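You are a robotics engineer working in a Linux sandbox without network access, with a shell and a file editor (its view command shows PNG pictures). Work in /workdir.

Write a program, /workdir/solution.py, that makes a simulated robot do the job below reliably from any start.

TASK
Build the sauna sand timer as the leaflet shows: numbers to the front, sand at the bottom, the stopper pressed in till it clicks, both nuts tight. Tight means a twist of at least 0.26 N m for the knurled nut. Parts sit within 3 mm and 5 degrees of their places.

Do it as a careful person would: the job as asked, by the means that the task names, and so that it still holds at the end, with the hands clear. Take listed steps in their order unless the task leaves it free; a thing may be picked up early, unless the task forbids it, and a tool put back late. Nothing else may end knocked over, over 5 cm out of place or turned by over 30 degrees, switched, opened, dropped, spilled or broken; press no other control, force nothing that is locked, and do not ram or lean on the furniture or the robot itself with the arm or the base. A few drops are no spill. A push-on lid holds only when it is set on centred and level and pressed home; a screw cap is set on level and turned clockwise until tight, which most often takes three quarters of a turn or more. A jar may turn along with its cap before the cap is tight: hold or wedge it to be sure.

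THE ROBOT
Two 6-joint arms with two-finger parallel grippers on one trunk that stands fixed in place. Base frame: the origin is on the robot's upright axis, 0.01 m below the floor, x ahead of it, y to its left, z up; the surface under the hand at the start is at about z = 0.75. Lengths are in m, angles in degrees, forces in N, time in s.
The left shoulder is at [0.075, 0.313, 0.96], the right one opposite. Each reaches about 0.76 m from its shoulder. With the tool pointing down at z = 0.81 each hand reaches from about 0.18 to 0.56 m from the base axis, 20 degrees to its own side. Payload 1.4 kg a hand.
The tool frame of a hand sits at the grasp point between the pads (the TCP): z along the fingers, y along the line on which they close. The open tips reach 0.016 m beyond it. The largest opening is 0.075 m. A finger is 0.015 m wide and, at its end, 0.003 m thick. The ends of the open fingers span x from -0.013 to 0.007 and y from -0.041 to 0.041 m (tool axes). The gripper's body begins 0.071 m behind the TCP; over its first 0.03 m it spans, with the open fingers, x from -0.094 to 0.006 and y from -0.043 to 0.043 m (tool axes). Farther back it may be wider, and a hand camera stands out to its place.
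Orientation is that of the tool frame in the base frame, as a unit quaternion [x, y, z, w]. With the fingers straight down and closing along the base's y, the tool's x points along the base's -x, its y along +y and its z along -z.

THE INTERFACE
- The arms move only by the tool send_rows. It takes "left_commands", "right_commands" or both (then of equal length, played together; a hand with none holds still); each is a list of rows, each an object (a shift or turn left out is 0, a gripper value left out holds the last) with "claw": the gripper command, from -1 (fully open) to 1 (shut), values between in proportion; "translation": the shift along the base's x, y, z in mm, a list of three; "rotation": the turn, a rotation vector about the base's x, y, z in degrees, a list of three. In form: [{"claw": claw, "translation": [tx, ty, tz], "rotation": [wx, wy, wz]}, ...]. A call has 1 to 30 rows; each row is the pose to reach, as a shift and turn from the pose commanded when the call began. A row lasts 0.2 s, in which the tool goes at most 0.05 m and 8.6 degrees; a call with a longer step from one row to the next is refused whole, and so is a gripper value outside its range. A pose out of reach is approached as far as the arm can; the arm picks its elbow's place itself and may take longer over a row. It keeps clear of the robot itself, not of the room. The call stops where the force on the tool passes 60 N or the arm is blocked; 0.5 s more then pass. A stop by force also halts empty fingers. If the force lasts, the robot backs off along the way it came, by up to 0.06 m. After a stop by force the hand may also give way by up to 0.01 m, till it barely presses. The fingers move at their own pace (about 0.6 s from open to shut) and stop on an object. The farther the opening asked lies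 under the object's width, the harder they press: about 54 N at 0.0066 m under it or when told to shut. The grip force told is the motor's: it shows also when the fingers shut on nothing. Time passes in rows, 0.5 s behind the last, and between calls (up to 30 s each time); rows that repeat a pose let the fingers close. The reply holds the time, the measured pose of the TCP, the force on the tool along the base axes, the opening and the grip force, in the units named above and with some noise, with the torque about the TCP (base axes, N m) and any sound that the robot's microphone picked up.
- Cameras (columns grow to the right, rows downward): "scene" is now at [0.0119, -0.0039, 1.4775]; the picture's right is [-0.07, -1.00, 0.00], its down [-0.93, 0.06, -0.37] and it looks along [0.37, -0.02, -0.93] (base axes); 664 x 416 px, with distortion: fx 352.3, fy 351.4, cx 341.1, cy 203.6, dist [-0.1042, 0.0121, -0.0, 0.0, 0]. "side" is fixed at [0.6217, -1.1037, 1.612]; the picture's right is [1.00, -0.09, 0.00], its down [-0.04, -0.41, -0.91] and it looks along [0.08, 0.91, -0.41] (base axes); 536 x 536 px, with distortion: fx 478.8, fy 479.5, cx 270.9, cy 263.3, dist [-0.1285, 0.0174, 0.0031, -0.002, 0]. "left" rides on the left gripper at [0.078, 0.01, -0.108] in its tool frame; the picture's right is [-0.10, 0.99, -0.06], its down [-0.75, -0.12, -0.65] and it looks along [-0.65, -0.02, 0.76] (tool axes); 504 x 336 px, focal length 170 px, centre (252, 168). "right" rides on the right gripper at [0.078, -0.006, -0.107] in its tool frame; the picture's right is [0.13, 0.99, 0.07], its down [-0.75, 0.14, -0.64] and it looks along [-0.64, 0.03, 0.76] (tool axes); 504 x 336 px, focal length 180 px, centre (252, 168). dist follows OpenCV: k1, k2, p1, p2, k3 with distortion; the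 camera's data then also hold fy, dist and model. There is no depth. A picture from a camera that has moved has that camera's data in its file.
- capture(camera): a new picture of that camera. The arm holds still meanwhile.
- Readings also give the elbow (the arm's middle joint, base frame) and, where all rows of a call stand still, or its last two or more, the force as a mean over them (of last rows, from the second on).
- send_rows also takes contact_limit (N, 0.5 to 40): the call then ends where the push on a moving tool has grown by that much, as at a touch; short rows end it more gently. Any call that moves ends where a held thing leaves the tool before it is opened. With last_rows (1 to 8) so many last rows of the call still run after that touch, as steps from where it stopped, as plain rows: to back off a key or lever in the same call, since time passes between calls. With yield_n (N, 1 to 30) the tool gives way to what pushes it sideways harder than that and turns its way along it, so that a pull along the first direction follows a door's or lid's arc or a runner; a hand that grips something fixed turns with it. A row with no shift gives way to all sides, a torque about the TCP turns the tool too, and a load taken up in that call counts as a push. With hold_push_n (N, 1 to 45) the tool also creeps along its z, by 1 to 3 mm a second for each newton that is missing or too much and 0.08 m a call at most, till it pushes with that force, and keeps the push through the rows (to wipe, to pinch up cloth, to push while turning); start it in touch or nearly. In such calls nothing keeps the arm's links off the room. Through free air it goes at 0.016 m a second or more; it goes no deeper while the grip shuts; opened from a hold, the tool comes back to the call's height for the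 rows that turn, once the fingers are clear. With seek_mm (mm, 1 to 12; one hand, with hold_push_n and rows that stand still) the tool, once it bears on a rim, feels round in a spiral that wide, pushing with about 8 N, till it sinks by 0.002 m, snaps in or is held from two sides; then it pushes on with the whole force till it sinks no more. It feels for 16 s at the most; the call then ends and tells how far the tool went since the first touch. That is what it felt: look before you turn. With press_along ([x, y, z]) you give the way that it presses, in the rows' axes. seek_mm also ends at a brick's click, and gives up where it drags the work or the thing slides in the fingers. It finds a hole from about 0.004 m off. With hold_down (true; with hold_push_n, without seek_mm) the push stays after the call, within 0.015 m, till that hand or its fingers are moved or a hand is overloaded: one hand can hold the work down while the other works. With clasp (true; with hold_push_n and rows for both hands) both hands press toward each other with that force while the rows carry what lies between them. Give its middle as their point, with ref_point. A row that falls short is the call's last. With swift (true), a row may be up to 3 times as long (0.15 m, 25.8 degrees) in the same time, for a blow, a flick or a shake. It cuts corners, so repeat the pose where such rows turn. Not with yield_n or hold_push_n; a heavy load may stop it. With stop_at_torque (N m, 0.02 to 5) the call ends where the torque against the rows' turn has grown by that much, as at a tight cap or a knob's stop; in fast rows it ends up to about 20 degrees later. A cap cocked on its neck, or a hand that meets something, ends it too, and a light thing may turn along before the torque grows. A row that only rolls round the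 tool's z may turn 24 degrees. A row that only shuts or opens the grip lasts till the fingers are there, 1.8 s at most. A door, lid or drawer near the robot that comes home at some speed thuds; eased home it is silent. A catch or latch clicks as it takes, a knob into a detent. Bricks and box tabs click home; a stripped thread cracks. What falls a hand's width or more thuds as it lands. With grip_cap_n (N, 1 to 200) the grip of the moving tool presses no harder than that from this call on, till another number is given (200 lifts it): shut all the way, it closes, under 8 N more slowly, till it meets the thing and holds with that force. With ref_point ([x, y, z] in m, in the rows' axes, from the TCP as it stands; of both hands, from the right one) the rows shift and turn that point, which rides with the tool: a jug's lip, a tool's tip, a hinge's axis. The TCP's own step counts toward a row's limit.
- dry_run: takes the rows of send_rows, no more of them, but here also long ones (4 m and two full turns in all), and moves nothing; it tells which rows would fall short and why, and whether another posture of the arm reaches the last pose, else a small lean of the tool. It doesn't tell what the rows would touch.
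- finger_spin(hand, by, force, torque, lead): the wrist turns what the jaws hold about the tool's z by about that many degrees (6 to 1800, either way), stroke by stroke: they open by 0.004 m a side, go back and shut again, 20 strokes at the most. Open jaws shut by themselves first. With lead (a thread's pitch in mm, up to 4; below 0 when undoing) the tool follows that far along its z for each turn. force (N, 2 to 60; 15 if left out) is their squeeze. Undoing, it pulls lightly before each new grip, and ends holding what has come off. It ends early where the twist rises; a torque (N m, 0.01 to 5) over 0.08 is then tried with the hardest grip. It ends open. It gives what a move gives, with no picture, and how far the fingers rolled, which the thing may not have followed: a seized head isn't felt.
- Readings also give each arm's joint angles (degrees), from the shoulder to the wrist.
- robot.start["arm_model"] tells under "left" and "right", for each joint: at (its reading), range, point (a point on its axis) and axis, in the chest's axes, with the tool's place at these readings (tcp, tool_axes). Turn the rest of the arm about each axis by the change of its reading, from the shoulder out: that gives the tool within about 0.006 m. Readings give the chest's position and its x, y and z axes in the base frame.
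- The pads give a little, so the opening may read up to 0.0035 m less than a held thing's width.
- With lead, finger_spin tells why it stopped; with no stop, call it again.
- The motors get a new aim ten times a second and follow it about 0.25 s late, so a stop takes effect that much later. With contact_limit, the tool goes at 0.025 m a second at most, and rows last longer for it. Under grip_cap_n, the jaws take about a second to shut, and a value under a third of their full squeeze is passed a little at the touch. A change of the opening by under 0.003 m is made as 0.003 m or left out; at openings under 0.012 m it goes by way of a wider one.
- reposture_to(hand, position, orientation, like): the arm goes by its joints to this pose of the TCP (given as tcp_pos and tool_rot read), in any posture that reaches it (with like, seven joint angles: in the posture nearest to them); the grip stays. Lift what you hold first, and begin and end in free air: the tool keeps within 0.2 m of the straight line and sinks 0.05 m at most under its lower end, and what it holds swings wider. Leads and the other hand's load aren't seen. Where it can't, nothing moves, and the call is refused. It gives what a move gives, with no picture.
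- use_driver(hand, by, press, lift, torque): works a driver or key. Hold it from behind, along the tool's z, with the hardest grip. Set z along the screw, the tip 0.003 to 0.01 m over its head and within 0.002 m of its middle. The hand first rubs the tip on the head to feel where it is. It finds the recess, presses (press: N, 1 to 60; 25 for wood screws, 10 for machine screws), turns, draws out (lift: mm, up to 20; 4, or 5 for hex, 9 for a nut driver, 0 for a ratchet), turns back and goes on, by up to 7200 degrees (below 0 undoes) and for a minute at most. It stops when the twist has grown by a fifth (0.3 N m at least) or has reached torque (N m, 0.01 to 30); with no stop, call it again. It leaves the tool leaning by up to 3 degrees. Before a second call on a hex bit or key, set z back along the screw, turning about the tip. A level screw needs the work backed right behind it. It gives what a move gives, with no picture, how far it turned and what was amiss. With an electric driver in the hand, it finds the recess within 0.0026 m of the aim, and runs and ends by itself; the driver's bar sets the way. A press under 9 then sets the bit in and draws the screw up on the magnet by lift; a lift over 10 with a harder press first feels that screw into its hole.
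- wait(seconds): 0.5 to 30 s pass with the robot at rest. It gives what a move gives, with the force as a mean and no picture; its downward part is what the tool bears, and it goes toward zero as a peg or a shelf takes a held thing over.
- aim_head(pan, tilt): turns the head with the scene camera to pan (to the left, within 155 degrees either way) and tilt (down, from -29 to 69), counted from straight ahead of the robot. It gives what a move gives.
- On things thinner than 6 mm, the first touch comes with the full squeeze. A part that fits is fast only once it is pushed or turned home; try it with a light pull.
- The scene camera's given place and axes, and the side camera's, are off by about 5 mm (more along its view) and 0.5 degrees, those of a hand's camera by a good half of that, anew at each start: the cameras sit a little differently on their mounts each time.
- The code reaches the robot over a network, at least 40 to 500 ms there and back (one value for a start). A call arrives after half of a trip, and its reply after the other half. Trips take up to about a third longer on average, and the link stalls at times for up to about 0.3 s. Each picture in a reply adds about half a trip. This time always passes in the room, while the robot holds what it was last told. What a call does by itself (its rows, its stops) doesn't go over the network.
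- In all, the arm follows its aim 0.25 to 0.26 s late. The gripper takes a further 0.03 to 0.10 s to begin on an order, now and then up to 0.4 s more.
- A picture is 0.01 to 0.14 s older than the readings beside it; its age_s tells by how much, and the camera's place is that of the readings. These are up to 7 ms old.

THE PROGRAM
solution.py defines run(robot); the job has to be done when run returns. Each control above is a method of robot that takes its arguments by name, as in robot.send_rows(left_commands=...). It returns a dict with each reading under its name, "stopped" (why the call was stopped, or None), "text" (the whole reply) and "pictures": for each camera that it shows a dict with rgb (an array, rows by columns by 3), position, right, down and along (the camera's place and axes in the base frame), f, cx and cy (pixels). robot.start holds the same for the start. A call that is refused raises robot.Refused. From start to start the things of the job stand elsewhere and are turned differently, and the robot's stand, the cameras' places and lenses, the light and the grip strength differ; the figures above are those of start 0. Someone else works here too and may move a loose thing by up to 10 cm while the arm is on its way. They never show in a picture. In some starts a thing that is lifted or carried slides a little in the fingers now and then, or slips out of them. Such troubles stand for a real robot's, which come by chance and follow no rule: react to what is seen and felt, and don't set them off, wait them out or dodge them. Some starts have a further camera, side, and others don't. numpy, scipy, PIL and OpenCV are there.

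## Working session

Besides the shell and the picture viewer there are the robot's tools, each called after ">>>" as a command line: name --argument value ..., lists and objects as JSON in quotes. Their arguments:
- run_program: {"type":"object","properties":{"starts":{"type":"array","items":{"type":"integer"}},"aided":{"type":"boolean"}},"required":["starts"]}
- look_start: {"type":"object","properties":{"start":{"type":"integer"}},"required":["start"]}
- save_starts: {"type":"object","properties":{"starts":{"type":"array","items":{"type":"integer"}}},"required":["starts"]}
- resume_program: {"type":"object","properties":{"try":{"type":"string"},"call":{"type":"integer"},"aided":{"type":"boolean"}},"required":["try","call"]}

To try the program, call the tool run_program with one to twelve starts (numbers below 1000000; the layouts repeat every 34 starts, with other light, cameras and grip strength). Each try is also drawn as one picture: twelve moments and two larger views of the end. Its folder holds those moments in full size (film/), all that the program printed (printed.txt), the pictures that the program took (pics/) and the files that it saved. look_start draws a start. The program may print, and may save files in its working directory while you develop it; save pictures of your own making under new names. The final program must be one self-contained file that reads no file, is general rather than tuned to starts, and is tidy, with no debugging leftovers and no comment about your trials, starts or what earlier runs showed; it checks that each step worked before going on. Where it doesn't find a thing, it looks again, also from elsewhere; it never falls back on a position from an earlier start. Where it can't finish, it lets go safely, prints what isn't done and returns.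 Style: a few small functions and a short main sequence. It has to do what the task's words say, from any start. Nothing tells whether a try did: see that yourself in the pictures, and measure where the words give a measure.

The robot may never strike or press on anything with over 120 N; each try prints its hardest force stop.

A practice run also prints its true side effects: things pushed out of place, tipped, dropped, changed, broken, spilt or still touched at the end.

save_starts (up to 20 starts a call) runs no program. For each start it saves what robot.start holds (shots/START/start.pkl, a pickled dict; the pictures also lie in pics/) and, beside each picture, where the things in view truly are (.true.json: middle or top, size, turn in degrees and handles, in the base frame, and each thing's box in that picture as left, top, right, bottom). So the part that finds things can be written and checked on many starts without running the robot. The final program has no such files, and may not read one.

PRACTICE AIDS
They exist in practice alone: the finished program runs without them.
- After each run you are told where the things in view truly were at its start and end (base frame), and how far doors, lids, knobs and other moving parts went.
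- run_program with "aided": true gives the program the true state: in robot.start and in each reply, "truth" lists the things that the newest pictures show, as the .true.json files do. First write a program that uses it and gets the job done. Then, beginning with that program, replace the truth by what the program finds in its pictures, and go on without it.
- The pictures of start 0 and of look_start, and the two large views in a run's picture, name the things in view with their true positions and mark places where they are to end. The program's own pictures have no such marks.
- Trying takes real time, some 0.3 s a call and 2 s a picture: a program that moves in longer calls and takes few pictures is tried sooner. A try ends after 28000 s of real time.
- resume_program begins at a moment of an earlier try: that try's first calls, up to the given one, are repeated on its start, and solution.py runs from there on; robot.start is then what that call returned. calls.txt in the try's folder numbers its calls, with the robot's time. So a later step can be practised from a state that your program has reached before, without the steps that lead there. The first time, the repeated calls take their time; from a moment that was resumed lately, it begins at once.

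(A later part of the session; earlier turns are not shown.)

```bash
cd /workdir; sed -n 1,420p solution.py
```

```text
"""Builds the sauna sand timer: scale, glass, spindles, crossbar, stopper, washers, nuts.

The arms' readings are some degrees off, so the program keeps a model of the kit and of
these errors, and fits it to the edges in every picture. Each part is looked at before it
is taken, in the hand above its place, and again after it is let go.
"""
import contextlib
import copy
import itertools
import re
from collections import namedtuple
from functools import cached_property
from operator import itemgetter

import cv2
import numpy as np
from scipy.spatial import ConvexHull, KDTree
from scipy.spatial.transform import Rotation

MM = 1e-3
DEG = np.pi / 180
UP = np.array([0.0, 0.0, 1.0])
HANDS = ("left", "right")
SIDE = {"left": 1, "right": -1}
OTHER = {"left": "right", "right": "left"}
score_of = itemgetter(0)


class Trouble(Exception):
    """A step did not work out."""


# ---------------------------------------------------------------- poses

def unit(v):
    return v / np.maximum(np.linalg.norm(v, axis=-1, keepdims=True), 1e-12)


def pose(at=(0, 0, 0), axes=None):
    T = np.eye(4)
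    T[:3, 3] = at
    if axes is not None:
        T[:3, :3] = axes
    return T


def turn(axis, angle):
    """The pose that turns about the x (0), y (1) or z (2) axis."""
    T = np.eye(4)
    i, j = (axis + 1) % 3, (axis + 2) % 3
    T[i, i] = T[j, j] = np.cos(angle)
    T[j, i] = np.sin(angle)
    T[i, j] = -T[j, i]
    return T


def inverse(T):
    return pose(-T[:3, :3].T @ T[:3, 3], T[:3, :3].T)


def carry(T, points):
    return np.asarray(points) @ T[:3, :3].T + T[:3, 3]


def lifted(T, height):
    return pose(UP * height) @ T


def from_step(step):
    return pose(step[:3], Rotation.from_rotvec(step[3:]).as_matrix())


def to_step(T):
    return np.append(T[:3, 3], Rotation.from_matrix(T[:3, :3]).as_rotvec())


def turn_between(A, B):
    """The rotation vector, in the outer frame, that takes A's axes to B's."""
    return Rotation.from_matrix(B[:3, :3] @ A[:3, :3].T).as_rotvec()


def between(A, B, share):
    axes = Rotation.from_rotvec(turn_between(A, B) * share).as_matrix() @ A[:3, :3]
    return pose(A[:3, 3] + share * (B[:3, 3] - A[:3, 3]), axes)


def eased(count):
    """Shares of a way that begins and ends slowly."""
    return (1 - np.cos(np.linspace(0, np.pi, count + 1)[1:])) / 2


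def swung(T, point, angle):
    """The pose turned clockwise about the upright through a point."""
    return pose(point) @ turn(2, -angle) @ pose(-point) @ T


def tool_pose(at, yaw, pitch):
    """A tool that points along the yaw and `pitch` below level, its fingers side by side."""
    return pose(at) @ turn(2, yaw) @ turn(1, np.pi / 2 + pitch)


# ---------------------------------------------------------------- the arms' geometry

JOINT_LOW = np.array([-148, -88, 2, -88, 2, -118]) * DEG
JOINT_HIGH = np.array([173, 118, 175, 88, 178, 118]) * DEG
SHOULDER_OUT, UPPER_ARM, FOREARM, ELBOW_RISE, WRIST = 0.02, 0.264, 0.245, 0.06, 0.074
WRIST_TO_TCP = np.array([0.044, 0.0, 0.1663])
FULL_OPENING = 0.075


def arm_root(hand):
    return np.array([0.06, 0.3 * SIDE[hand], 0.96])


def arm_frames(hand, q):
    """The tool's pose, and each joint's point and axis."""
    s = SIDE[hand]
    links = ((arm_root(hand), 2, -s, 0), ((SHOULDER_OUT, 0, 0), 1, 1, 0),
             ((0, 0, UPPER_ARM), 1, 1, np.pi / 2), ((FOREARM, 0, ELBOW_RISE), 1, 1, 0),
             ((WRIST, 0, 0), 2, s, np.pi / 2), ((0, 0, 0), 0, -s, 0))
    T, points, axes = np.eye(4), [], []
    for angle, (offset, axis, sign, zero) in zip(q, links):
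        T = T @ pose(offset) @ turn(axis, sign * (angle - zero))
        points.append(T[:3, 3])
        axes.append(sign * T[:3, axis])
    return T @ turn(1, np.pi / 2) @ pose(WRIST_TO_TCP), np.array(points), np.array(axes)


def corner_angle(a, b, opposite):
    return np.arccos(max(-1, min(1, (a * a + b * b - opposite * opposite) / (2 * a * b))))


def joint_angles(hand, T):
    """The joint angles for a tool pose, and how much of the arm's length is left over."""
    s, z = SIDE[hand], T[:3, 2]
    wrist = carry(T, -WRIST_TO_TCP) - arm_root(hand)
    swing = np.arctan2(wrist[1], wrist[0])
    ahead, beside = turn(2, swing)[:3, :2].T
    pitch = np.arctan2(-z[2], z @ ahead)
    lean = np.arcsin(np.clip(z @ beside, -1, 1))
    out = wrist @ ahead - SHOULDER_OUT - WRIST * np.cos(pitch)
    rise = wrist[2] + WRIST * np.sin(pitch)
    a, b, d = UPPER_ARM, np.hypot(FOREARM, ELBOW_RISE), np.hypot(out, rise)
    shoulder = np.arctan2(out, rise) - corner_angle(a, d, b)
    elbow = np.pi - corner_angle(a, b, d) + np.arctan2(ELBOW_RISE, FOREARM)
    y = (turn(2, swing) @ turn(1, pitch) @ turn(2, lean))[:3, :3].T @ T[:3, 1]
    q = [-s * swing, shoulder, elbow, pitch - shoulder - elbow + np.pi / 2,
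         np.pi / 2 + s * lean, -s * np.arctan2(y[2], y[1])]
    return np.array(q), a + b - d


# ---------------------------------------------------------------- shapes

class Shape:
    """A rigid thing as points on its edges and as convex solids. Sizes are given in mm."""

    def __init__(self, spacing=2.0):
        self.spacing = spacing
        self.points, self.runs, self.faces = np.zeros((0, 3)), np.zeros((0, 3)), np.zeros((0, 2, 3))
        self.sharp = np.zeros(0, bool)
        self.solids = []

    def edges(self, starts, ends, faces, sharp=True, spacing=None):
        starts, ends = np.asarray(starts, float), np.asarray(ends, float)
        lengths = np.linalg.norm(ends - starts, axis=1)
        counts = np.maximum(1, np.round(lengths / (spacing or self.spacing))).astype(int)
        edge = np.repeat(np.arange(len(starts)), counts)
        runs = (ends - starts)[edge] / counts[edge, None]
        steps = np.concatenate([np.arange(n) + 0.5 for n in counts])
        self.points = np.vstack([self.points, (starts[edge] + runs * steps[:, None]) * MM])
        self.runs = np.vstack([self.runs, runs * MM])
        self.faces = np.vstack([self.faces, np.broadcast_to(faces, (len(starts), 2, 3))[edge]])
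        self.sharp = np.append(self.sharp, np.full(len(edge), sharp))
        return self

    def solid(self, corners):
        hull = ConvexHull(np.asarray(corners) * MM)
        self.solids.append((hull.points[hull.vertices], np.unique(hull.equations.round(6), axis=0)))
        return self

    def hull(self, corners, sharp=True, spacing=None):
        hull = ConvexHull(corners)
        ends, faces = [], []
        for i, neighbours in enumerate(hull.neighbors):
            for corner, j in enumerate(neighbours):
                pair = hull.equations[[i, j], :3]
                if i < j and pair[0] @ pair[1] < 0.99999:
                    ends.append(hull.points[np.delete(hull.simplices[i], corner)])
                    faces.append(pair)
        ends = np.array(ends)
        return self.edges(ends[:, 0], ends[:, 1], faces, sharp, spacing).solid(corners)

    def box(self, length, width, low, high, at=(0, 0), spacing=None):
        return self.hull(np.vstack([oblong(length, width, z, at) for z in (low, high)]), True, spacing)

    def outline(self, corners, spacing=None):
        """The rim of a hole or patch on a face that looks up."""
        return self.edges(corners, np.roll(corners, -1, 0), [UP, UP], True, spacing)

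    def turned(self, profile, at=(0, 0), sides=32, opaque=True):
        """A body of revolution from (radius, height) pairs, foot first."""
        rings = [circle(r, z, at, sides) for r, z in profile]
        outward = unit(circle(1, 0, sides=sides) + np.roll(circle(1, 0, sides=sides), -1, 0))
        slopes = unit(np.diff([(0, profile[0][1]), *profile, (0, profile[-1][1])], axis=0))
        normals = [outward * dz - UP * dr for dr, dz in slopes]
        for i, ring in enumerate(rings):
            self.edges(ring, np.roll(ring, -1, 0), np.stack(normals[i:i + 2], 1),
                       slopes[i] @ slopes[i + 1] < 0.5)
        for low, high, normal in zip(rings, rings[1:], normals[1:]):
            if high[0, 2] > low[0, 2]:
                self.edges(low, high, np.stack([np.roll(normal, 1, 0), normal], 1), False)
                if opaque:
                    self.solid(np.vstack([low[::2], high[::2]]))
        return self

    def gaps(self, points):
        """How far the points lie outside the solids at least."""
        return np.min([beyond(planes, points) for _, planes in self.solids], 0)

    @cached_property
    def corners(self):
        return np.vstack([corners for corners, _ in self.solids])

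    @cached_property
    def bounds(self):
        """The planes of the box round the whole thing."""
        points = np.vstack([self.points, self.corners])
        return np.column_stack([np.vstack([np.eye(3), -np.eye(3)]), np.append(-points.max(0), points.min(0))])

    @cached_property
    def middle(self):
        return (self.points.min(0) + self.points.max(0)) / 2

    @cached_property
    def filling(self):
        """Points inside the solids."""
        step = 2.5 * self.spacing * MM
        lines = [np.linspace(low, high, int((high - low) / step) + 2)[1:-1]
                 for low, high in zip(self.corners.min(0), self.corners.max(0))]
        grid = np.stack(np.meshgrid(*lines), -1).reshape(-1, 3)
        return grid[self.gaps(grid) < -1.5 * MM]

    @cached_property
    def cloud(self):
        """Points that stand for the whole thing where room is checked."""
        points = np.vstack([self.corners, self.points, self.filling])
        return points[np.unique((points / (2 * self.spacing * MM)).round(), axis=0, return_index=True)[1]]


def beyond(planes, points):
    return (planes[:, :3] @ points.T + planes[:, 3:]).max(0)


def circle(radius, z, at=(0, 0), sides=32):
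    a = np.arange(sides) * 2 * np.pi / sides
    return np.column_stack([at[0] + radius * np.cos(a), at[1] + radius * np.sin(a), np.full(sides, z)])


def oblong(length, width, z, at=(0, 0)):
    return np.array([(at[0] + i * length / 2, at[1] + j * width / 2, z)
                     for i, j in ((-1, -1), (1, -1), (1, 1), (-1, 1))])


# ---------------------------------------------------------------- the kit and the hands
# Sizes in mm for a kit of size 1. Each thing's frame sits in the middle of its foot;
# on the board and the base, x runs to the robot's right and y away from it.

RODS = ((-56, -3), (56, -3))
SEAT, SLOT = (0, -3), (0, 20.2)
BASE_TOP, ROD_TOP, PEG_TOP, BOARD_THICKNESS = 20, 146.4, 30, 12
JIG, GLASS_HOLDER, SCALE_HOLDER = (0, 33.5), (-190, 90.5), (-300, 90.5)
SPINDLE_PEGS, WASHER_PEGS, RAILS = ((-290, -50), (-190, -50)), ((240, 0), (310, 0)), ((210, 97), (280, 97))


def mirrored(half):
    """A whole profile from its lower half."""
    return half + [(r, 2 * half[-1][1] - z) for r, z in half[-2::-1]]


def board_shape():
    board = Shape(3).outline(oblong(711.4, 311.4, 0))
    for side in (1, -1):
        board.box(12, 46, 0, 8.7, (side * 81.7, JIG[1]))
        for row in (1, -1):
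            board.box(40, 12, 0, 8.7, (side * 55, JIG[1] + row * 37.7))
    for spindle_peg, washer_peg, rail in zip(SPINDLE_PEGS, WASHER_PEGS, RAILS):
        board.turned([(3.6, 0), (3.6, PEG_TOP)], spindle_peg, 16).turned([(7, 0), (7, 8)], washer_peg, 16)
        board.box(10, 60, 0, 8, rail)
    return board.box(50, 50, 0, 15.9, GLASS_HOLDER).box(70, 30, 0, 15.8, SCALE_HOLDER)


def base_shape():
    base = Shape(1.5).box(150, 62, 0, BASE_TOP)
    for rod in RODS:
        base.turned([(3.95, BASE_TOP), (3.95, ROD_TOP - 2.6), (3.1, ROD_TOP)], rod, 24)
    return base.outline(circle(13.55, BASE_TOP, SEAT)).outline(oblong(50.9, 6, BASE_TOP, SLOT))


def scale_shape():
    """The scale, with the lower edge of the label on its front."""
    return Shape(1.5).box(50, 5, 0, 106).edges([(-24, -2.5, 15)], [(24, -2.5, 15)], [(0, -1, 0)] * 2)


def ticks_shape():
    """The middle lines of the ticks that are printed on the scale's front."""
    starts = [(x, -2.5, z) for x in (-22, 14) for z in (24.3, 39.3, 54.3)]
    return Shape(1).edges(starts, np.add(starts, (8, 0, 0)), [(0, -1, 0)] * 2)


def crossbar_shape():
    crossbar = Shape(1.5).box(150, 44, 0, 14).outline(circle(13.9, 14)).outline(circle(19.2, 14))
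    crossbar.solids.clear()
    for side in (1, -1):
        crossbar.outline(circle(4.6, 14, (side * 56, 0)))
        for length, width, at in ((62, 44, (side * 44, 0)), (28, 8, (0, side * 18))):
            crossbar.solid(np.vstack([oblong(length, width, z, at) for z in (0, 14)]))
    return crossbar


def finger_shape(side):
    finger, mirror = Shape(), np.array([1, side, 1])
    for line in ([(7.3, 0, 14), (7.3, 1.7, 12.6), (7.1, 6.3, -12.2), (7.9, 12.5, -29.2), (7.8, 20.6, -48.2)],
                 [(10.3, 20, -54.2), (12.6, 18.8, -60.2)],
                 [(-4.6, 0, 15.8), (-18.6, 0, -0.2), (-31.6, 0, -21.2), (-39.9, 0, -34.2)]):
        finger.edges(line[:-1] * mirror, line[1:] * mirror, [(1, 0, 0), (1, 0, 0)])
    # The tip, the shank and the heel, each by its corners' x, thickness and z.
    for piece in ([(7.3, 2.7, 15.6), (-4.6, 2.7, 15.8), (-18.6, 0, 0), (7.3, 6.5, -13), (-27, 6.5, -13)],
                  [(7.3, 6, -11), (-25, 6, -11), (8, 21, -50), (11, 20, -71), (-75, 24, -71)],
                  [(-45, 14, -38), (-98, 22, -62), (-98, 22, -74), (-45, 24, -74)]):
        finger.solid(np.vstack([piece * mirror, piece * np.array([1, 0, 1])]))
    return finger


def palm_shape():
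    palm = Shape(4).box(102, 96, -101, -71, (-44, 0))
    return palm.hull(np.vstack([circle(34, z, (-44, 0), 8) for z in (-100, -200)]))


def camera_shape():
    return Shape(3).box(32, 46, -135, -100, (88, 0)).box(100, 30, -145, -115, (40, 0))


def leaflet_shape():
    """The room in which the leaflet may stand behind the board."""
    return Shape(8).hull([(x, y, z) for x in (-300, 300) for y, z in ((195, 0), (265, 255), (300, 255), (300, 0))])


SPINDLE = Shape(1.5).turned(mirrored([(10.5, 0), (10.5, 11.8), (8.15, 16.2), (10.44, 21), (8.66, 27.3),
                                      (10.41, 40), (10.5, 50)])).outline(circle(4.4, 100))
WASHER = Shape(1.2).turned([(12, 0), (12, 4.3)]).outline(circle(4.4, 4.3))
NUT = Shape(1.2).turned([(13, 0), (13, 13), (11.4, 15.4), (5.5, 18)])
KIT = {
    "mat": Shape(3).outline(oblong(711.4, 311.4, 0)),
    "board": board_shape(),
    "base": base_shape(),
    "scale": scale_shape(),
    "ticks": ticks_shape(),
    "glass": Shape(1.5).turned([(12.3, 1.5), (12.3, 36.3)])
                       .turned(mirrored([(13, 0), (13, 40.2), (6.7, 52), (2.9, 58)]), opaque=False),
    "spindle 1": SPINDLE, "spindle 2": SPINDLE,
    "crossbar": crossbar_shape(),
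    "stopper": Shape(1.5).turned([(12.6, 0), (13.3, 7), (17, 7), (17, 19.8), (13.8, 23)]),
    "washer 1": WASHER, "washer 2": WASHER,
    "nut 1": NUT, "nut 2": NUT,
}
BELONGS_TO = {"mat": "board", "ticks": "scale"}
PINCH, FINGERTIP = pose((0, 0, 0.008)), pose((0.007, 0, 0.014))
FINGER = {side: finger_shape(side) for side in (1, -1)}
FINGERS = {f"{hand} finger {side}": (hand, side) for hand in HANDS for side in (1, -1)}
FINGER_CLOUD = np.vstack([finger.cloud for finger in FINGER.values()])
PALM, CAMERA, LEAFLET = palm_shape(), camera_shape(), leaflet_shape()
CHEST = Shape(8).box(40, 800, 860, 960, (140, 0))
SHAPES = {**KIT, **{name: FINGER[side] for name, (_, side) in FINGERS.items()}, "left": PALM, "right": PALM}


# ---------------------------------------------------------------- pictures

def sample(image, uv):
    """The image's values at any array of pixel positions."""
    flat = uv.reshape(-1, 2).astype(np.float32)
    grid = np.resize(flat, (len(flat) // 1024 + 1, 1024, 2))
    values = cv2.remap(image, grid, None, cv2.INTER_LINEAR, borderMode=cv2.BORDER_REPLICATE)
    return values.reshape(-1, *image.shape[2:])[:len(flat)].reshape(uv.shape[:-1] + image.shape[2:])


class Picture:
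    """One picture with its lens, and its edges."""

    def __init__(self, camera, shot):
        self.camera = camera
        self.rgb = shot["rgb"].astype(np.float32)
        self.size = np.array(self.rgb.shape[1::-1])
        axes = Rotation.from_matrix(np.column_stack([shot["right"], shot["down"], shot["along"]]))
        self.told_pose = pose(shot["position"], axes.as_matrix())
        self.over_board = None
        self.focal = np.array([shot["f"], shot.get("fy", shot["f"])])
        self.centre = np.array([shot["cx"], shot["cy"]]) - 0.5
        self.distortion = shot.get("dist")
        self.smooth = cv2.GaussianBlur(self.rgb, (0, 0), 0.6)
        self.grains = {0: self.edge_directions()}
        red, green, blue = np.log(self.smooth + 8).transpose(2, 0, 1)
        self.tint = np.dstack([red - green, blue - green, green])

    def edge_directions(self):
        """Per pixel, the doubled angle of the edge as a vector that is 1 long at a clear edge."""
        light = cv2.GaussianBlur(self.rgb.mean(2), (0, 0), 2)[..., None] + 40
        gx, gy = (cv2.Scharr(self.smooth, -1, *d) / 32 / light for d in ((1, 0), (0, 1)))
        xx, yy, xy = (gx * gx).sum(2), (gy * gy).sum(2), (gx * gy).sum(2)
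        grain = np.dstack([xx - yy, 2 * xy]) / (xx + yy + 0.05 ** 2)[..., None]
        grain[[0, -1]] = grain[:, [0, -1]] = 0
        return grain

    def project(self, points):
        """Pixels of points that are given in the camera's frame."""
        flat = points[..., :2] / np.maximum(points[..., 2:], 1e-3)
        if self.distortion is not None:
            k1, k2, p1, p2, k3 = self.distortion
            x, y = flat[..., :1], flat[..., 1:]
            r = x * x + y * y
            flat = (flat * (1 + k1 * r + k2 * r ** 2 + k3 * r ** 3 + 2 * p1 * y + 2 * p2 * x)
```

```bash
cd /workdir; sed -n 1850,2385p solution.py
```

```text
def take(rig, name):
    """Picks a part up, with a look at it before the fingers close and another once it is lifted."""
    model, grip = rig.model, choose_grip(rig.model, name)
    hand = grip.hand

    def goal(height):
        return lifted(model.where(name) @ grip.pose, height)

    def open_for(height):
        rig.open(hand, Room(model, hand).best_opening(goal(height), grip.width)[1])

    rig.park(OTHER[hand])
    open_for(0.008)
    rig.travel(hand, goal(clear_height(model, hand, goal(0))))
    for height in (0.008, 0):
        pictures, shows_well = rig.look(hand), height and kind(name) != "washer"
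        if not confirm(rig, pictures, name, doubt(5, 0.5, 0.5, 3)) and (shows_well or is_gone(model, pictures, name)):
            raise Trouble(f"the {name} is no longer there")
        open_for(height)
        rig.settle(hand, PINCH, goal(height) @ PINCH, 1.3 * MM + height / 2, landing=3 * MM)
    rig.shut(hand, PARTS[name].squeeze)
    may_swing = name == "crossbar" and not grip.firm
    if not max(EMPTY, grip.width - (11 if may_swing else 5) * MM) < model.opening[hand] < grip.width + 3 * MM:
        raise Trouble(f"the fingers missed the {name}")
    rig.taken_from = model.where(name)
    model.hang(name, hand)
    rig.grasp, rig.took_firmly, rig.holds_firmly = model.values[name], grip.firm, grip.firm
    if rig.rise(hand, LIFT) > 0.25 * LIFT and rig.rise(hand, LIFT) > 0.7 * LIFT:
        rig.slide(hand, rig.taken_from @ inverse(rig.grasp), 5 * MM)
        let_go(rig, name)
        raise Trouble(f"the {name} sticks")
    look_in_hand(rig, name, [hand])


# ---------------------------------------------------------------- putting parts down

def cover(rig, hand, name, works):
    """Sets a hand's fingertips on a washer, astride its rod, and holds it down."""
    model = rig.model

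    def top():
        return carry(model.where(name), 2 * KIT[name].middle * model.size)

    T = covering_pose(model, hand, top(), works)
    rig.open(hand, ASTRIDE)
    rig.travel(hand, pose(top() + 0.03 * UP) @ T)
    for height in (0.016, 0):
        rig.look(hand, unsure=[FIRST_NUT])
        rig.settle(hand, FINGERTIP, pose(top() + height * UP) @ T @ FINGERTIP, 1.5 * MM + height / 10, landing=3 * MM)
    rig.guide(hand, [model.where(hand)] * 2, STEADYING)
    model.loosen("base", NUDGED)


def watch(rig, name, poses):
    """Brings the free hand's camera beside the held part's poses, if it can. Gives the cameras to look with."""
    model, hand = rig.model, rig.model.parents[name]
    works = [at @ inverse(model.values[name]) for at in poses]
    if name == FIRST_NUT:
        with contextlib.suppress(Trouble):
            cover(rig, OTHER[hand], FAR_WASHER, works)
            return [hand, OTHER[hand]]
    targets = carry(poses[-1], np.vstack([circle(12, z, sides=6) for z in (-8, 2, 8)]) * MM)
    along = np.cross(UP, (poses[-1] - works[-1] @ model.values[hand + " lens"])[:3, 3])
    score, T = view_pose(model, OTHER[hand], name, targets, along, works)
    if score:
        with contextlib.suppress(Trouble):
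            rig.travel(OTHER[hand], T)
            return [hand, OTHER[hand]]
    rig.park(OTHER[hand])
    return [hand]


def lower(rig, name, goal, depth):
    """Lowers the held part toward a pose so deep under the rim, till it meets something. Gives the height left.

    The steps grow only once the part is well in, since a long one against a catch would lever the base up.
    """
    model, hand, held_back, stride = rig.model, rig.model.parents[name], 0, 3 * MM
    miss = (model.where(name) - goal)[:3, 3]
    while miss[2] > 1.2 * MM and held_back < (2 if rig.force(hand)[2] > TOUCH else 9) * MM:
        drop = min(stride, max(2 * MM, miss[2]))
        rig.nudge(hand, -np.append(0.5 * miss[:2] * (drop > 10 * MM), drop))
        last, miss = miss, (model.where(name) - goal)[:3, 3]
        short = miss[2] - last[2] + drop
        longest = (4 if miss[2] > depth - 19 * MM else 20) * MM
        held_back, stride = (0, min(3 * stride, longest)) if short < 0.4 * drop else (held_back + short, 3 * MM)
        if held_back and np.linalg.norm((miss - last)[:2]) > SKID:
            break
    return miss[2]


def setback(rig, message):
    """The trouble of a part that won't go in. The same grip gets a second try, but no third."""
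    rig.holds_firmly = not rig.after_mishap
    return Trouble(message)


def slides_home(rig, name, spin):
    """Lowers the held part, and says if it got to its place.

    Where it catches deep inside, it is eased aside, most often against the way in which the hand skids.
    """
    model, hand, slack = rig.model, rig.model.parents[name], PARTS[name].slack * MM
    goal, depth = place_of(model, name, slack) @ spin, rim_height(model, name) - slack
    for angle in np.array([0, 50, -50, 180, 0, 100, -100, 20, 0]) * DEG:
        left = lower(rig, name, goal, depth)
        if left < 2 * MM or left > depth - 7 * MM:
            return left < 2 * MM
        aside = pose(carry(turn(2, angle), 4 * MM * unit((goal - model.where(name))[:3, 3] * (1, 1, 0))))
        rig.slide(hand, aside @ lifted(goal, left + SAG) @ inverse(model.values[name]), 4 * MM)
    rig.slide(hand, lifted(goal, depth + 2 * SAG) @ inverse(model.values[name]), 5 * MM)
    raise setback(rig, f"the {name} jams")


def start_thread(rig, name):
    """Turns the held nut a little on its rod. Says if it then holds against a pull too light to lift the timer."""
    model, hand = rig.model, rig.model.parents[name]
    start, foot = model.where(hand), model.where(name)[:3, 3]
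    turns = (swung(start, foot, FIRST_TURN * share) for share in eased(14))
    rig.guide(hand, [start, *itertools.takewhile(lambda T: ease(model, hand, T) > 0, turns)], STEADYING)
    rest = model.where(hand)
    for pull in range(3, 7):
        rig.guide(hand, [rest] * 2, -pull)
        if rig.force(hand)[2] < -PULL:
            break
        if (model.where(hand) - rest)[2, 3] > 5 * MM:
            return False
    rig.guide(hand, [rest] * 2, 0)
    return True


def goes_in(rig, name, spin, offset):
    """Brings the held part down once, a little off its place. Says if it went all the way in."""
    model, hand, rim = rig.model, rig.model.parents[name], rim_height(rig.model, name)
    dip = 1.5 * MM if kind(name) == "nut" else DIP
    aim = pose(offset) @ place_of(model, name, rim - dip) @ spin
    rig.hop(hand, aim @ inverse(model.values[name]))
    short = (model.where(name) - aim)[2, 3]
    if kind(name) == "nut":
        return (short < 4.5 * MM or rig.force(hand)[2] > TOUCH) and start_thread(rig, name)
    rests_on_rim = short > 0.65 * DIP and rig.force(hand)[2] > TOUCH
    return not rests_on_rim and slides_home(rig, name, spin)


def feel_in(rig, name, spin, cameras):
    """Looks at the held part just above its place, and tries spots ever farther round it till it goes in.

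    When the hand skids, the part may swing in the fingers, so it is looked at again.
    """
    model, hand, rim = rig.model, rig.model.parents[name], rim_height(rig.model, name)
    angles, off_thread = itertools.count(0, GOLDEN_ANGLE), 7 * MM * (kind(name) == "nut")

    def look_at(height):
        rig.settle(hand, model.values[name], place_of(model, name, rim + off_thread + height) @ spin, height / 2)
        look_in_hand(rig, name, cameras)
        if not rig.holds_firmly:
            raise Trouble(f"the {name} has turned in the fingers")

    look_at(0.01)
    for spread, height, twist in ((1, 4.5, 0), (1, 8, 0), (1.2, 6, 2), (1.3, 10, -2), (1.8, 5, 0)):
        twisted, skid = spin @ turn(2, twist * DEG * (name == "scale")), np.inf
        for distance in spread * model.parts[name].play * MM * np.sqrt(range(6)):
            if skid > SKID:
                look_at(height * MM)
            offset = distance * turn(2, next(angles))[:3, 0]
            if goes_in(rig, name, twisted, offset):
                return
            skid = np.linalg.norm((model.where(name) - place_of(model, name))[:2, 3] - offset[:2])
        model.loosen("base", NUDGED)
    raise setback(rig, f"the {name} doesn't go in")


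def let_go(rig, name):
    model, hand = rig.model, rig.model.parents[name]
    model.hang(name, "board")
    room, width = Room(model, hand), model.opening[hand]
    rig.open(hand, room.best_opening(model.where(hand), width)[1])
    rig.rise(hand, clear_height(model, hand, model.where(hand)))


def set_down(rig, name, landing=7 * MM):
    """Leaves the held part on the mat, or on what it meets up to `landing` above it."""
    model, hand, at = rig.model, rig.model.parents[name], choose_stopover(rig.model, name, rig.taken_from)
    spot = inverse(model.where("board")) @ at
    rig.park(OTHER[hand])
    rig.travel(hand, lifted(at, 0.03) @ inverse(model.values[name]))
    room, T, opening = Room(model, hand), at @ inverse(model.values[name]), model.opening[hand] + SWEEP
    short = MM * sum(room.gap(lifted(T, height), opening) < 0 for height in np.arange(0, CANT_DROP, MM))
    for height in (0.01, 0):
        look_in_hand(rig, name, [hand, "scene"])
        rig.settle(hand, model.values[name], lifted(model.where("board") @ spot, short + height),
                   2 * MM + height / 4, landing)
    let_go(rig, name)
    model.put(name, spot, np.zeros(6), "board")
    model.unsettle(name, resting_doubt(name))
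    if not confirm(rig, rig.look(hand), name, doubt(4, 0.2, 0.2, 4)):
        raise Trouble(f"the {name} did not stay standing")


def insert(rig, name, spin):
    """Puts the held part in its place, lets go, and sees that it stays there."""
    model, hand, rim = rig.model, rig.model.parents[name], rim_height(rig.model, name)
    rig.park(OTHER[hand])
    rig.travel(hand, way_in(model, name)[1] @ spin @ inverse(model.values[name]))
    cameras = watch(rig, name, [way_in(model, name)[0] @ spin, place_of(model, name, rim) @ spin])
    feel_in(rig, name, spin, cameras)
    let_go(rig, name)
    if name == FIRST_NUT:
        rig.rise(OTHER[hand], 0.03)
    bearer = model.parts[name].bearer
    place = inverse(model.where(bearer)) @ place_of(model, name, rim if kind(name) == "nut" else 0) @ spin
    model.put(name, place, doubt(0.5, 1.5, 0.7, 0.3), bearer)
    model.loosen("base", NUDGED)
    pictures, aslant = rig.look(*cameras), model.where("base")[:3, :2] @ (-SIDE[hand], 1)
    seen = (confirm(rig, pictures, name, SETTLING) and not any(is_gone(model, [one], name) for one in pictures)
            or confirm(rig, rig.look(come_close(rig, name, aslant)), name, SETTLING))
    if not seen or not is_in_place(model, name):
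        model.hang(name, "board")
        raise Trouble(f"the {name} is not in its place")


def put_up_prop(rig):
    """Puts a spindle on its peg, if the scale will need something firm to lean on."""
    model = rig.model
    if is_pegged(model) or direct_grip(model, "scale").score >= GOOD_ENOUGH:
        return
    model.parts[PROP] = ON_PEG
    if direct_grip(model, PROP).score > 0.1:
        fit(rig, PROP, None)
        model.hang(PROP, "board")
    model.parts[PROP] = PARTS[PROP]


def mount(rig, name):
    """Puts a part in its place, by way of the mat if one grip won't do."""
    model, bearer = rig.model, rig.model.parts[name].bearer
    for _ in range(5):
        if model.parents[name] == "board":
            take_stock(rig, name)
            if name == "scale":
                read_scale(rig)
        if model.parents[name] == bearer or model.parents[name] == "board" and is_in_place(model, name):
            return model.hang(name, bearer)
        if model.parents[name] == "board":
            if name == "scale":
                put_up_prop(rig)
            take(rig, name)
        score, spin = best_spin(model, name, way_in(model, name))
        if score > 0.05 and rig.holds_firmly:
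            return insert(rig, name, spin)
        # If it can't be set down either, this grip gets another try.
        rig.holds_firmly = rig.took_firmly
        set_down(rig, name)
    raise Trouble(f"no grip brings the {name} to its place")


# ---------------------------------------------------------------- pressing and screwing

NUT_TURNS = 7
TIGHT = 0.26
# By how much a nut's twist has to pass that. Each time that the pads slip on it, less will do.
MARGINS = (0.12, 0.06, 0.03, 0.0)


def make_finger(rig, hand):
    """Shuts a hand where there is nothing for it to catch hold of."""
    rig.park(*HANDS)
    rig.shut(hand, 20)


def check_seat(rig, hand, name):
    """Sees how deep a part sits in its place."""
    pictures = rig.look(hand)
    follow_shift(rig.model, pictures, name, doubt(0.5, 2, 0.5, 0))
    if is_gone(rig.model, pictures, name):
        rig.model.hang(name, "board")
        raise Trouble(f"the {name} has left its place")


def check_washer(rig, name):
    """Sees that a washer is still on its rod. A jolt to the light base can throw it off."""
    pictures = rig.look(come_close(rig, name, np.array((1, 0, -1))))
    if not confirm(rig, pictures, name, doubt(0.7, 0.5, 0.5, 0)):
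        rig.model.hang(name, "board")
        raise Trouble(f"the {name} has left its rod")


def press(rig, name):
    """Presses straight down on a part, harder and harder, till it clicks."""
    model = rig.model

    def top():
        return carry(model.where(name), 2 * KIT[name].middle * model.size)

    hand, T = steepest_pose(model, top())
    make_finger(rig, hand)
    rig.travel(hand, lifted(T, 0.02))
    check_seat(rig, hand, name)
    rig.settle(hand, FINGERTIP, pose(top() + 0.003 * UP, T[:3, :3]), 1.5 * MM)
    joints, leaning = joint_angles(hand, rig.aim[hand])[0], rig.leaning(hand, model.joints[hand], FINGERTIP)
    for force in range(4, 57, 4):
        rig.drive(hand, [joints + leaning * f for f in (force - 3, force - 2, force - 1, force, force)])
        drift = (model.where(hand) @ FINGERTIP)[:3, 3] - top()
        if rig.heard_click or np.linalg.norm(drift[:2]) > 0.008:
            break
    rig.drive(hand, [joints + leaning * f for f in range(force + 2, -1, -3)])
    rig.slide(hand, lifted(T, 0.025), 0.005)
    model.loosen(name, doubt(0.3, 1.5, 0.5, 0))
    model.loosen("base", NUDGED)
    if not rig.heard_click:
        raise Trouble(f"the {name} did not click")


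def run_down(rig, hand, name, stroke, limit):
    """Turns the gripped nut through one stroke. Gives the twist at its end, or None if the nut got stiff."""
    model = rig.model
    foot = pose(model.where(name)[:3, 3])
    offset = pose((inverse(foot @ stroke[0]) @ model.where(hand))[:3, 3] * (1, 0, 1))
    poses = [foot @ T @ offset for T in (stroke[0], between(stroke[0], stroke[1], 0.35), *stroke[1:])]
    for half in (poses[:len(poses) // 2 + 1], poses[len(poses) // 2:]):
        try:
            rig.guide(hand, half, STEADYING, stop_at_torque=limit)
        except Trouble:
            return None
        if rig.twist(hand, name) > limit:
            return None
    return rig.twist(hand, name)


def wind_up(rig, hand, name, friction):
    """Turns the gripped nut on in small steps till it is well tight. Gives the twist that it bore."""
    model, twists, borne = rig.model, [0.0], 0.0
    start, foot = model.where(hand), model.where(name)[:3, 3]
    for count in range(1, 10):
        rig.guide(hand, [swung(start, foot, count * 5 * DEG)], STEADYING)
        twists.append(rig.twist(hand, name) - friction)
        borne = max(borne, np.mean(twists[-2:]))
        rolled_off = abs(model.where(name, hand)[0, 3] - carry(inverse(start), foot)[0]) > 0.005
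        if borne > TIGHT + MARGINS[0] or rolled_off or count >= 4 and borne < 0.07:
            break
    return borne


def tighten(rig, name):
    """Runs a nut down its rod stroke by stroke, and turns it tight."""
    model, (hand, stroke) = rig.model, longest_stroke(rig.model, name)
    frictions, stiff, windings, per_turn = [0.05], False, [], 360 / STROKE_STEP / (len(stroke) - 1)

    def foot(height=0.0):
        return pose(model.where(name)[:3, 3] + height * UP)

    rig.park(OTHER[hand])
    rig.open(hand, NUT_OPENING)
    rig.travel(hand, foot(0.025) @ stroke[0])
    for count in range(int(2 * NUT_TURNS * per_turn)):
        if count % 3 == 0 or stiff:
            check_seat(rig, hand, name)
        rig.settle(hand, PINCH, foot() @ stroke[0] @ PINCH, np.array([1.3, 1.3, 2]) * MM)
        rig.shut(hand, 200 if stiff else 40)
        if stiff:
            margin = np.take(MARGINS, sum(borne > TIGHT / 2 for borne in windings), mode="clip")
            windings.append(wind_up(rig, hand, name, np.median(frictions)))
            tight, stiff = windings[-1] > TIGHT + margin, windings[-1] > TIGHT / 2
        else:
            twist = run_down(rig, hand, name, stroke, 0.18 + 0.03 * min(len(windings), 4))
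            tight, stiff = False, twist is None or count > (NUT_TURNS + 1.5) * per_turn
            frictions += [] if stiff else [twist]
        rig.open(hand, NUT_OPENING)
        if tight:
            print(f"{name.capitalize()} is tight, with a twist of {windings[-1]:.2f} N m.")
            rig.rise(hand, 0.03)
            return
        reached = np.argmin([np.linalg.norm(turn_between(T, model.where(hand))) for T in stroke])
        rig.follow(hand, [foot(0.007) @ T for T in stroke[reached::-1]])
        model.loosen(name, doubt(0, 0.7, 0, 0))
        model.loosen("base", NUDGED)
    raise Trouble(f"{name} did not get tight")


# ---------------------------------------------------------------- keeping the scale upright

def lean_of_scale(rig, hand):
    """Looks how far the scale's middle lies behind its place. Its slot is wide enough for it to lean either way."""
    model, pictures, trials = rig.model, rig.look(hand, unsure=["scale"]), []
    place = inverse(model.where("base")) @ place_of(model, "scale")
    for lean in np.linspace(-6, 6, 7) * DEG:
        trial = model.copy()
        trial.put("scale", place @ turn(0, lean), doubt(0.4, 0.3, 1.5, 0.5) * (1, 1, 1, 1, 0.1, 1), "base")
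        trial.fit(pictures, ["scale"])
        trials.append((edge_lengths(trial, pictures, "scale")[0], trial))
    model.adopt(max(trials, key=score_of)[1])
    if not is_seen(model, pictures, "scale"):
        raise Trouble("the scale can't be seen in its slot")
    return carry(inverse(place) @ model.values["scale"], KIT["scale"].middle)[1]


def prod_scale(rig, way, enough):
    """Pushes the scale from behind (1) or from the front (-1), bit by bit, till only so much of its lean is left."""
    model, (hand, touch) = rig.model, prodding_pose(rig.model, way)

    def goal(distance):
        return place_of(model, "scale") @ pose((0, way * distance, 0)) @ touch

    make_finger(rig, hand)
    rig.travel(hand, goal(STAND_OFF))
    rig.look(hand, unsure=["scale"])
    for distance in np.array([15, 9, 6, *np.arange(4, -4.1, -1)]) * MM:
        rig.nudge(hand, 0.8 * (goal(distance) - model.where(hand))[:3, 3])
        if distance < 5 * MM and way * lean_of_scale(rig, hand) < enough:
            break
    rig.slide(hand, pose((goal(STAND_OFF) - goal(0))[:3, 3]) @ rig.command(hand), 0.004)


def rock_back(rig):
    """Tips the built timer back a little, since no finger gets in front of the scale any more."""
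    model, base = rig.model, rig.model.where("base")
    hand, T = steepest_pose(model, carry(base, np.array((0, -45, 118)) * MM * model.size))
    room, along = Room(model, hand, ignore=HANDS), base[:3, :3] @ unit(np.array([0, 1, 0.38]))
    touch = min((pose(base[:3, 1] * reach * MM) @ T for reach in range(25)), key=lambda at: abs(room.gap(at, 0)))
    make_finger(rig, hand)
    rig.travel(hand, lifted(T, 0.012))
    rig.look(hand)
    rig.settle(hand, FINGERTIP, T @ FINGERTIP, 2 * MM)
    start = rig.command(hand)
    for _ in range(10):
        left = 0.009 - (model.where(hand) - touch)[:3, 3] @ along
        if left < 0.7 * MM:
            break
        rig.slide(hand, pose(along * np.clip(0.6 * left, 1.5 * MM, 0.01)) @ rig.command(hand), 2 * MM)
    rig.slide(hand, start, 2 * MM)
    model.loosen("base", NUDGED)


def straighten(rig, name):
    """Looks at the scale from the side, and stands it up if it leans. If it falls back, the next push goes farther."""
    model, way, enough = rig.model, 0, 0
    for upright in np.linspace(1.7, 2.4, 8) * MM:
        lean = lean_of_scale(rig, come_close(rig, name, model.where("base")[:3, 0]))
        if abs(lean) < upright:
            return
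        way, enough = np.sign(lean), enough - 0.7 * MM if np.sign(lean) == way else 0.9 * MM
        if way < 0 and model.parents["crossbar"] == "base":
            rock_back(rig)
        else:
            prod_scale(rig, way, enough)


def faces_front(rig):
    read_scale(rig)
    return np.diag(rig.model.values["scale"]).min() > 0


def check_scale(rig, name):
    """Sees that the numbers face the front. A lean doesn't hold up the work, since it is seen to again at the end."""
    if not faces_front(rig):
        back_off(rig)
        if not faces_front(rig):
            rig.model.hang(name, "board")
            raise Trouble(f"the {name} is the wrong way round")
    with contextlib.suppress(Trouble):
        straighten(rig, name)


# ---------------------------------------------------------------- the job

# The parts in the leaflet's order, and what is done to each once it is in its place.
STEPS = [("scale", check_scale), ("glass", None), ("spindle 1", None), ("spindle 2", None),
         ("crossbar", None), ("stopper", press), ("washer 1", None), ("washer 2", None), ("nut 1", None),
         ("washer 2", check_washer), ("nut 1", tighten), ("washer 2", check_washer), ("nut 2", tighten),
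         ("scale", straighten)]
TRIES = 8


def back_off(rig):
    """Brings both hands up out of the work, opens those that hold no part, and notes a part that was lost."""
    model = rig.model
    if "board" in model.values:
        model.loosen("board", doubt(2, 0, 0, 0.3))
    for hand in set(HANDS) - rig.parked:
        load = rig.load(hand)
        model.mishaps[hand].append(model.where(hand))
        with contextlib.suppress(Trouble):
            if not load and model.opening[hand] > EMPTY:
                rig.open(hand, model.opening[hand] + min(PLAYS))
            rig.rise(hand, 0.03)
        if load and model.opening[hand] < EMPTY:
            model.put(load[0], pose(on_mat(model, load[0])), resting_doubt(load[0]), "board")


def fit(rig, name, finish):
    """Mounts a part and finishes it off, and tries again after a mishap."""
    rig.after_mishap = False
    for _ in range(TRIES):
        try:
            mount(rig, name)
            return finish and finish(rig, name)
        except Trouble as trouble:
            print(f"{name.capitalize()}: {trouble}.")
            back_off(rig)
            rig.after_mishap = True
    raise Trouble(f"too much went wrong with the {name}")


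def parts_astray(rig):
    """Takes the hands away for a last look, and gives the parts that are off their places."""
    model = rig.model
    rig.park(*HANDS)
    rig.look("scene")
    return [name for name in PARTS
            if np.linalg.norm(carry(model.where(name) - place_of(model, name), KIT[name].middle)) > 3 * MM]


def leave(rig):
    """Puts back what is still held, and takes the hands away."""
    back_off(rig)
    for hand in HANDS:
        with contextlib.suppress(Trouble):
            if rig.load(hand):
                set_down(rig, rig.load(hand)[0], landing=0.03)
        with contextlib.suppress(Trouble):
            rig.park(hand)


def run(robot):
    rig, todo = Rig(robot), list(STEPS)
    try:
        survey(rig)
        while todo:
            fit(rig, *todo[0])
            todo.pop(0)
        astray = parts_astray(rig)
        print(f"Not in place: {', '.join(astray)}." if astray else "The sand timer is built.")
    except Trouble as trouble:
        print(f"Stopped: {trouble}. Not done:", ", ".join(dict(todo)))
        leave(rig)
```

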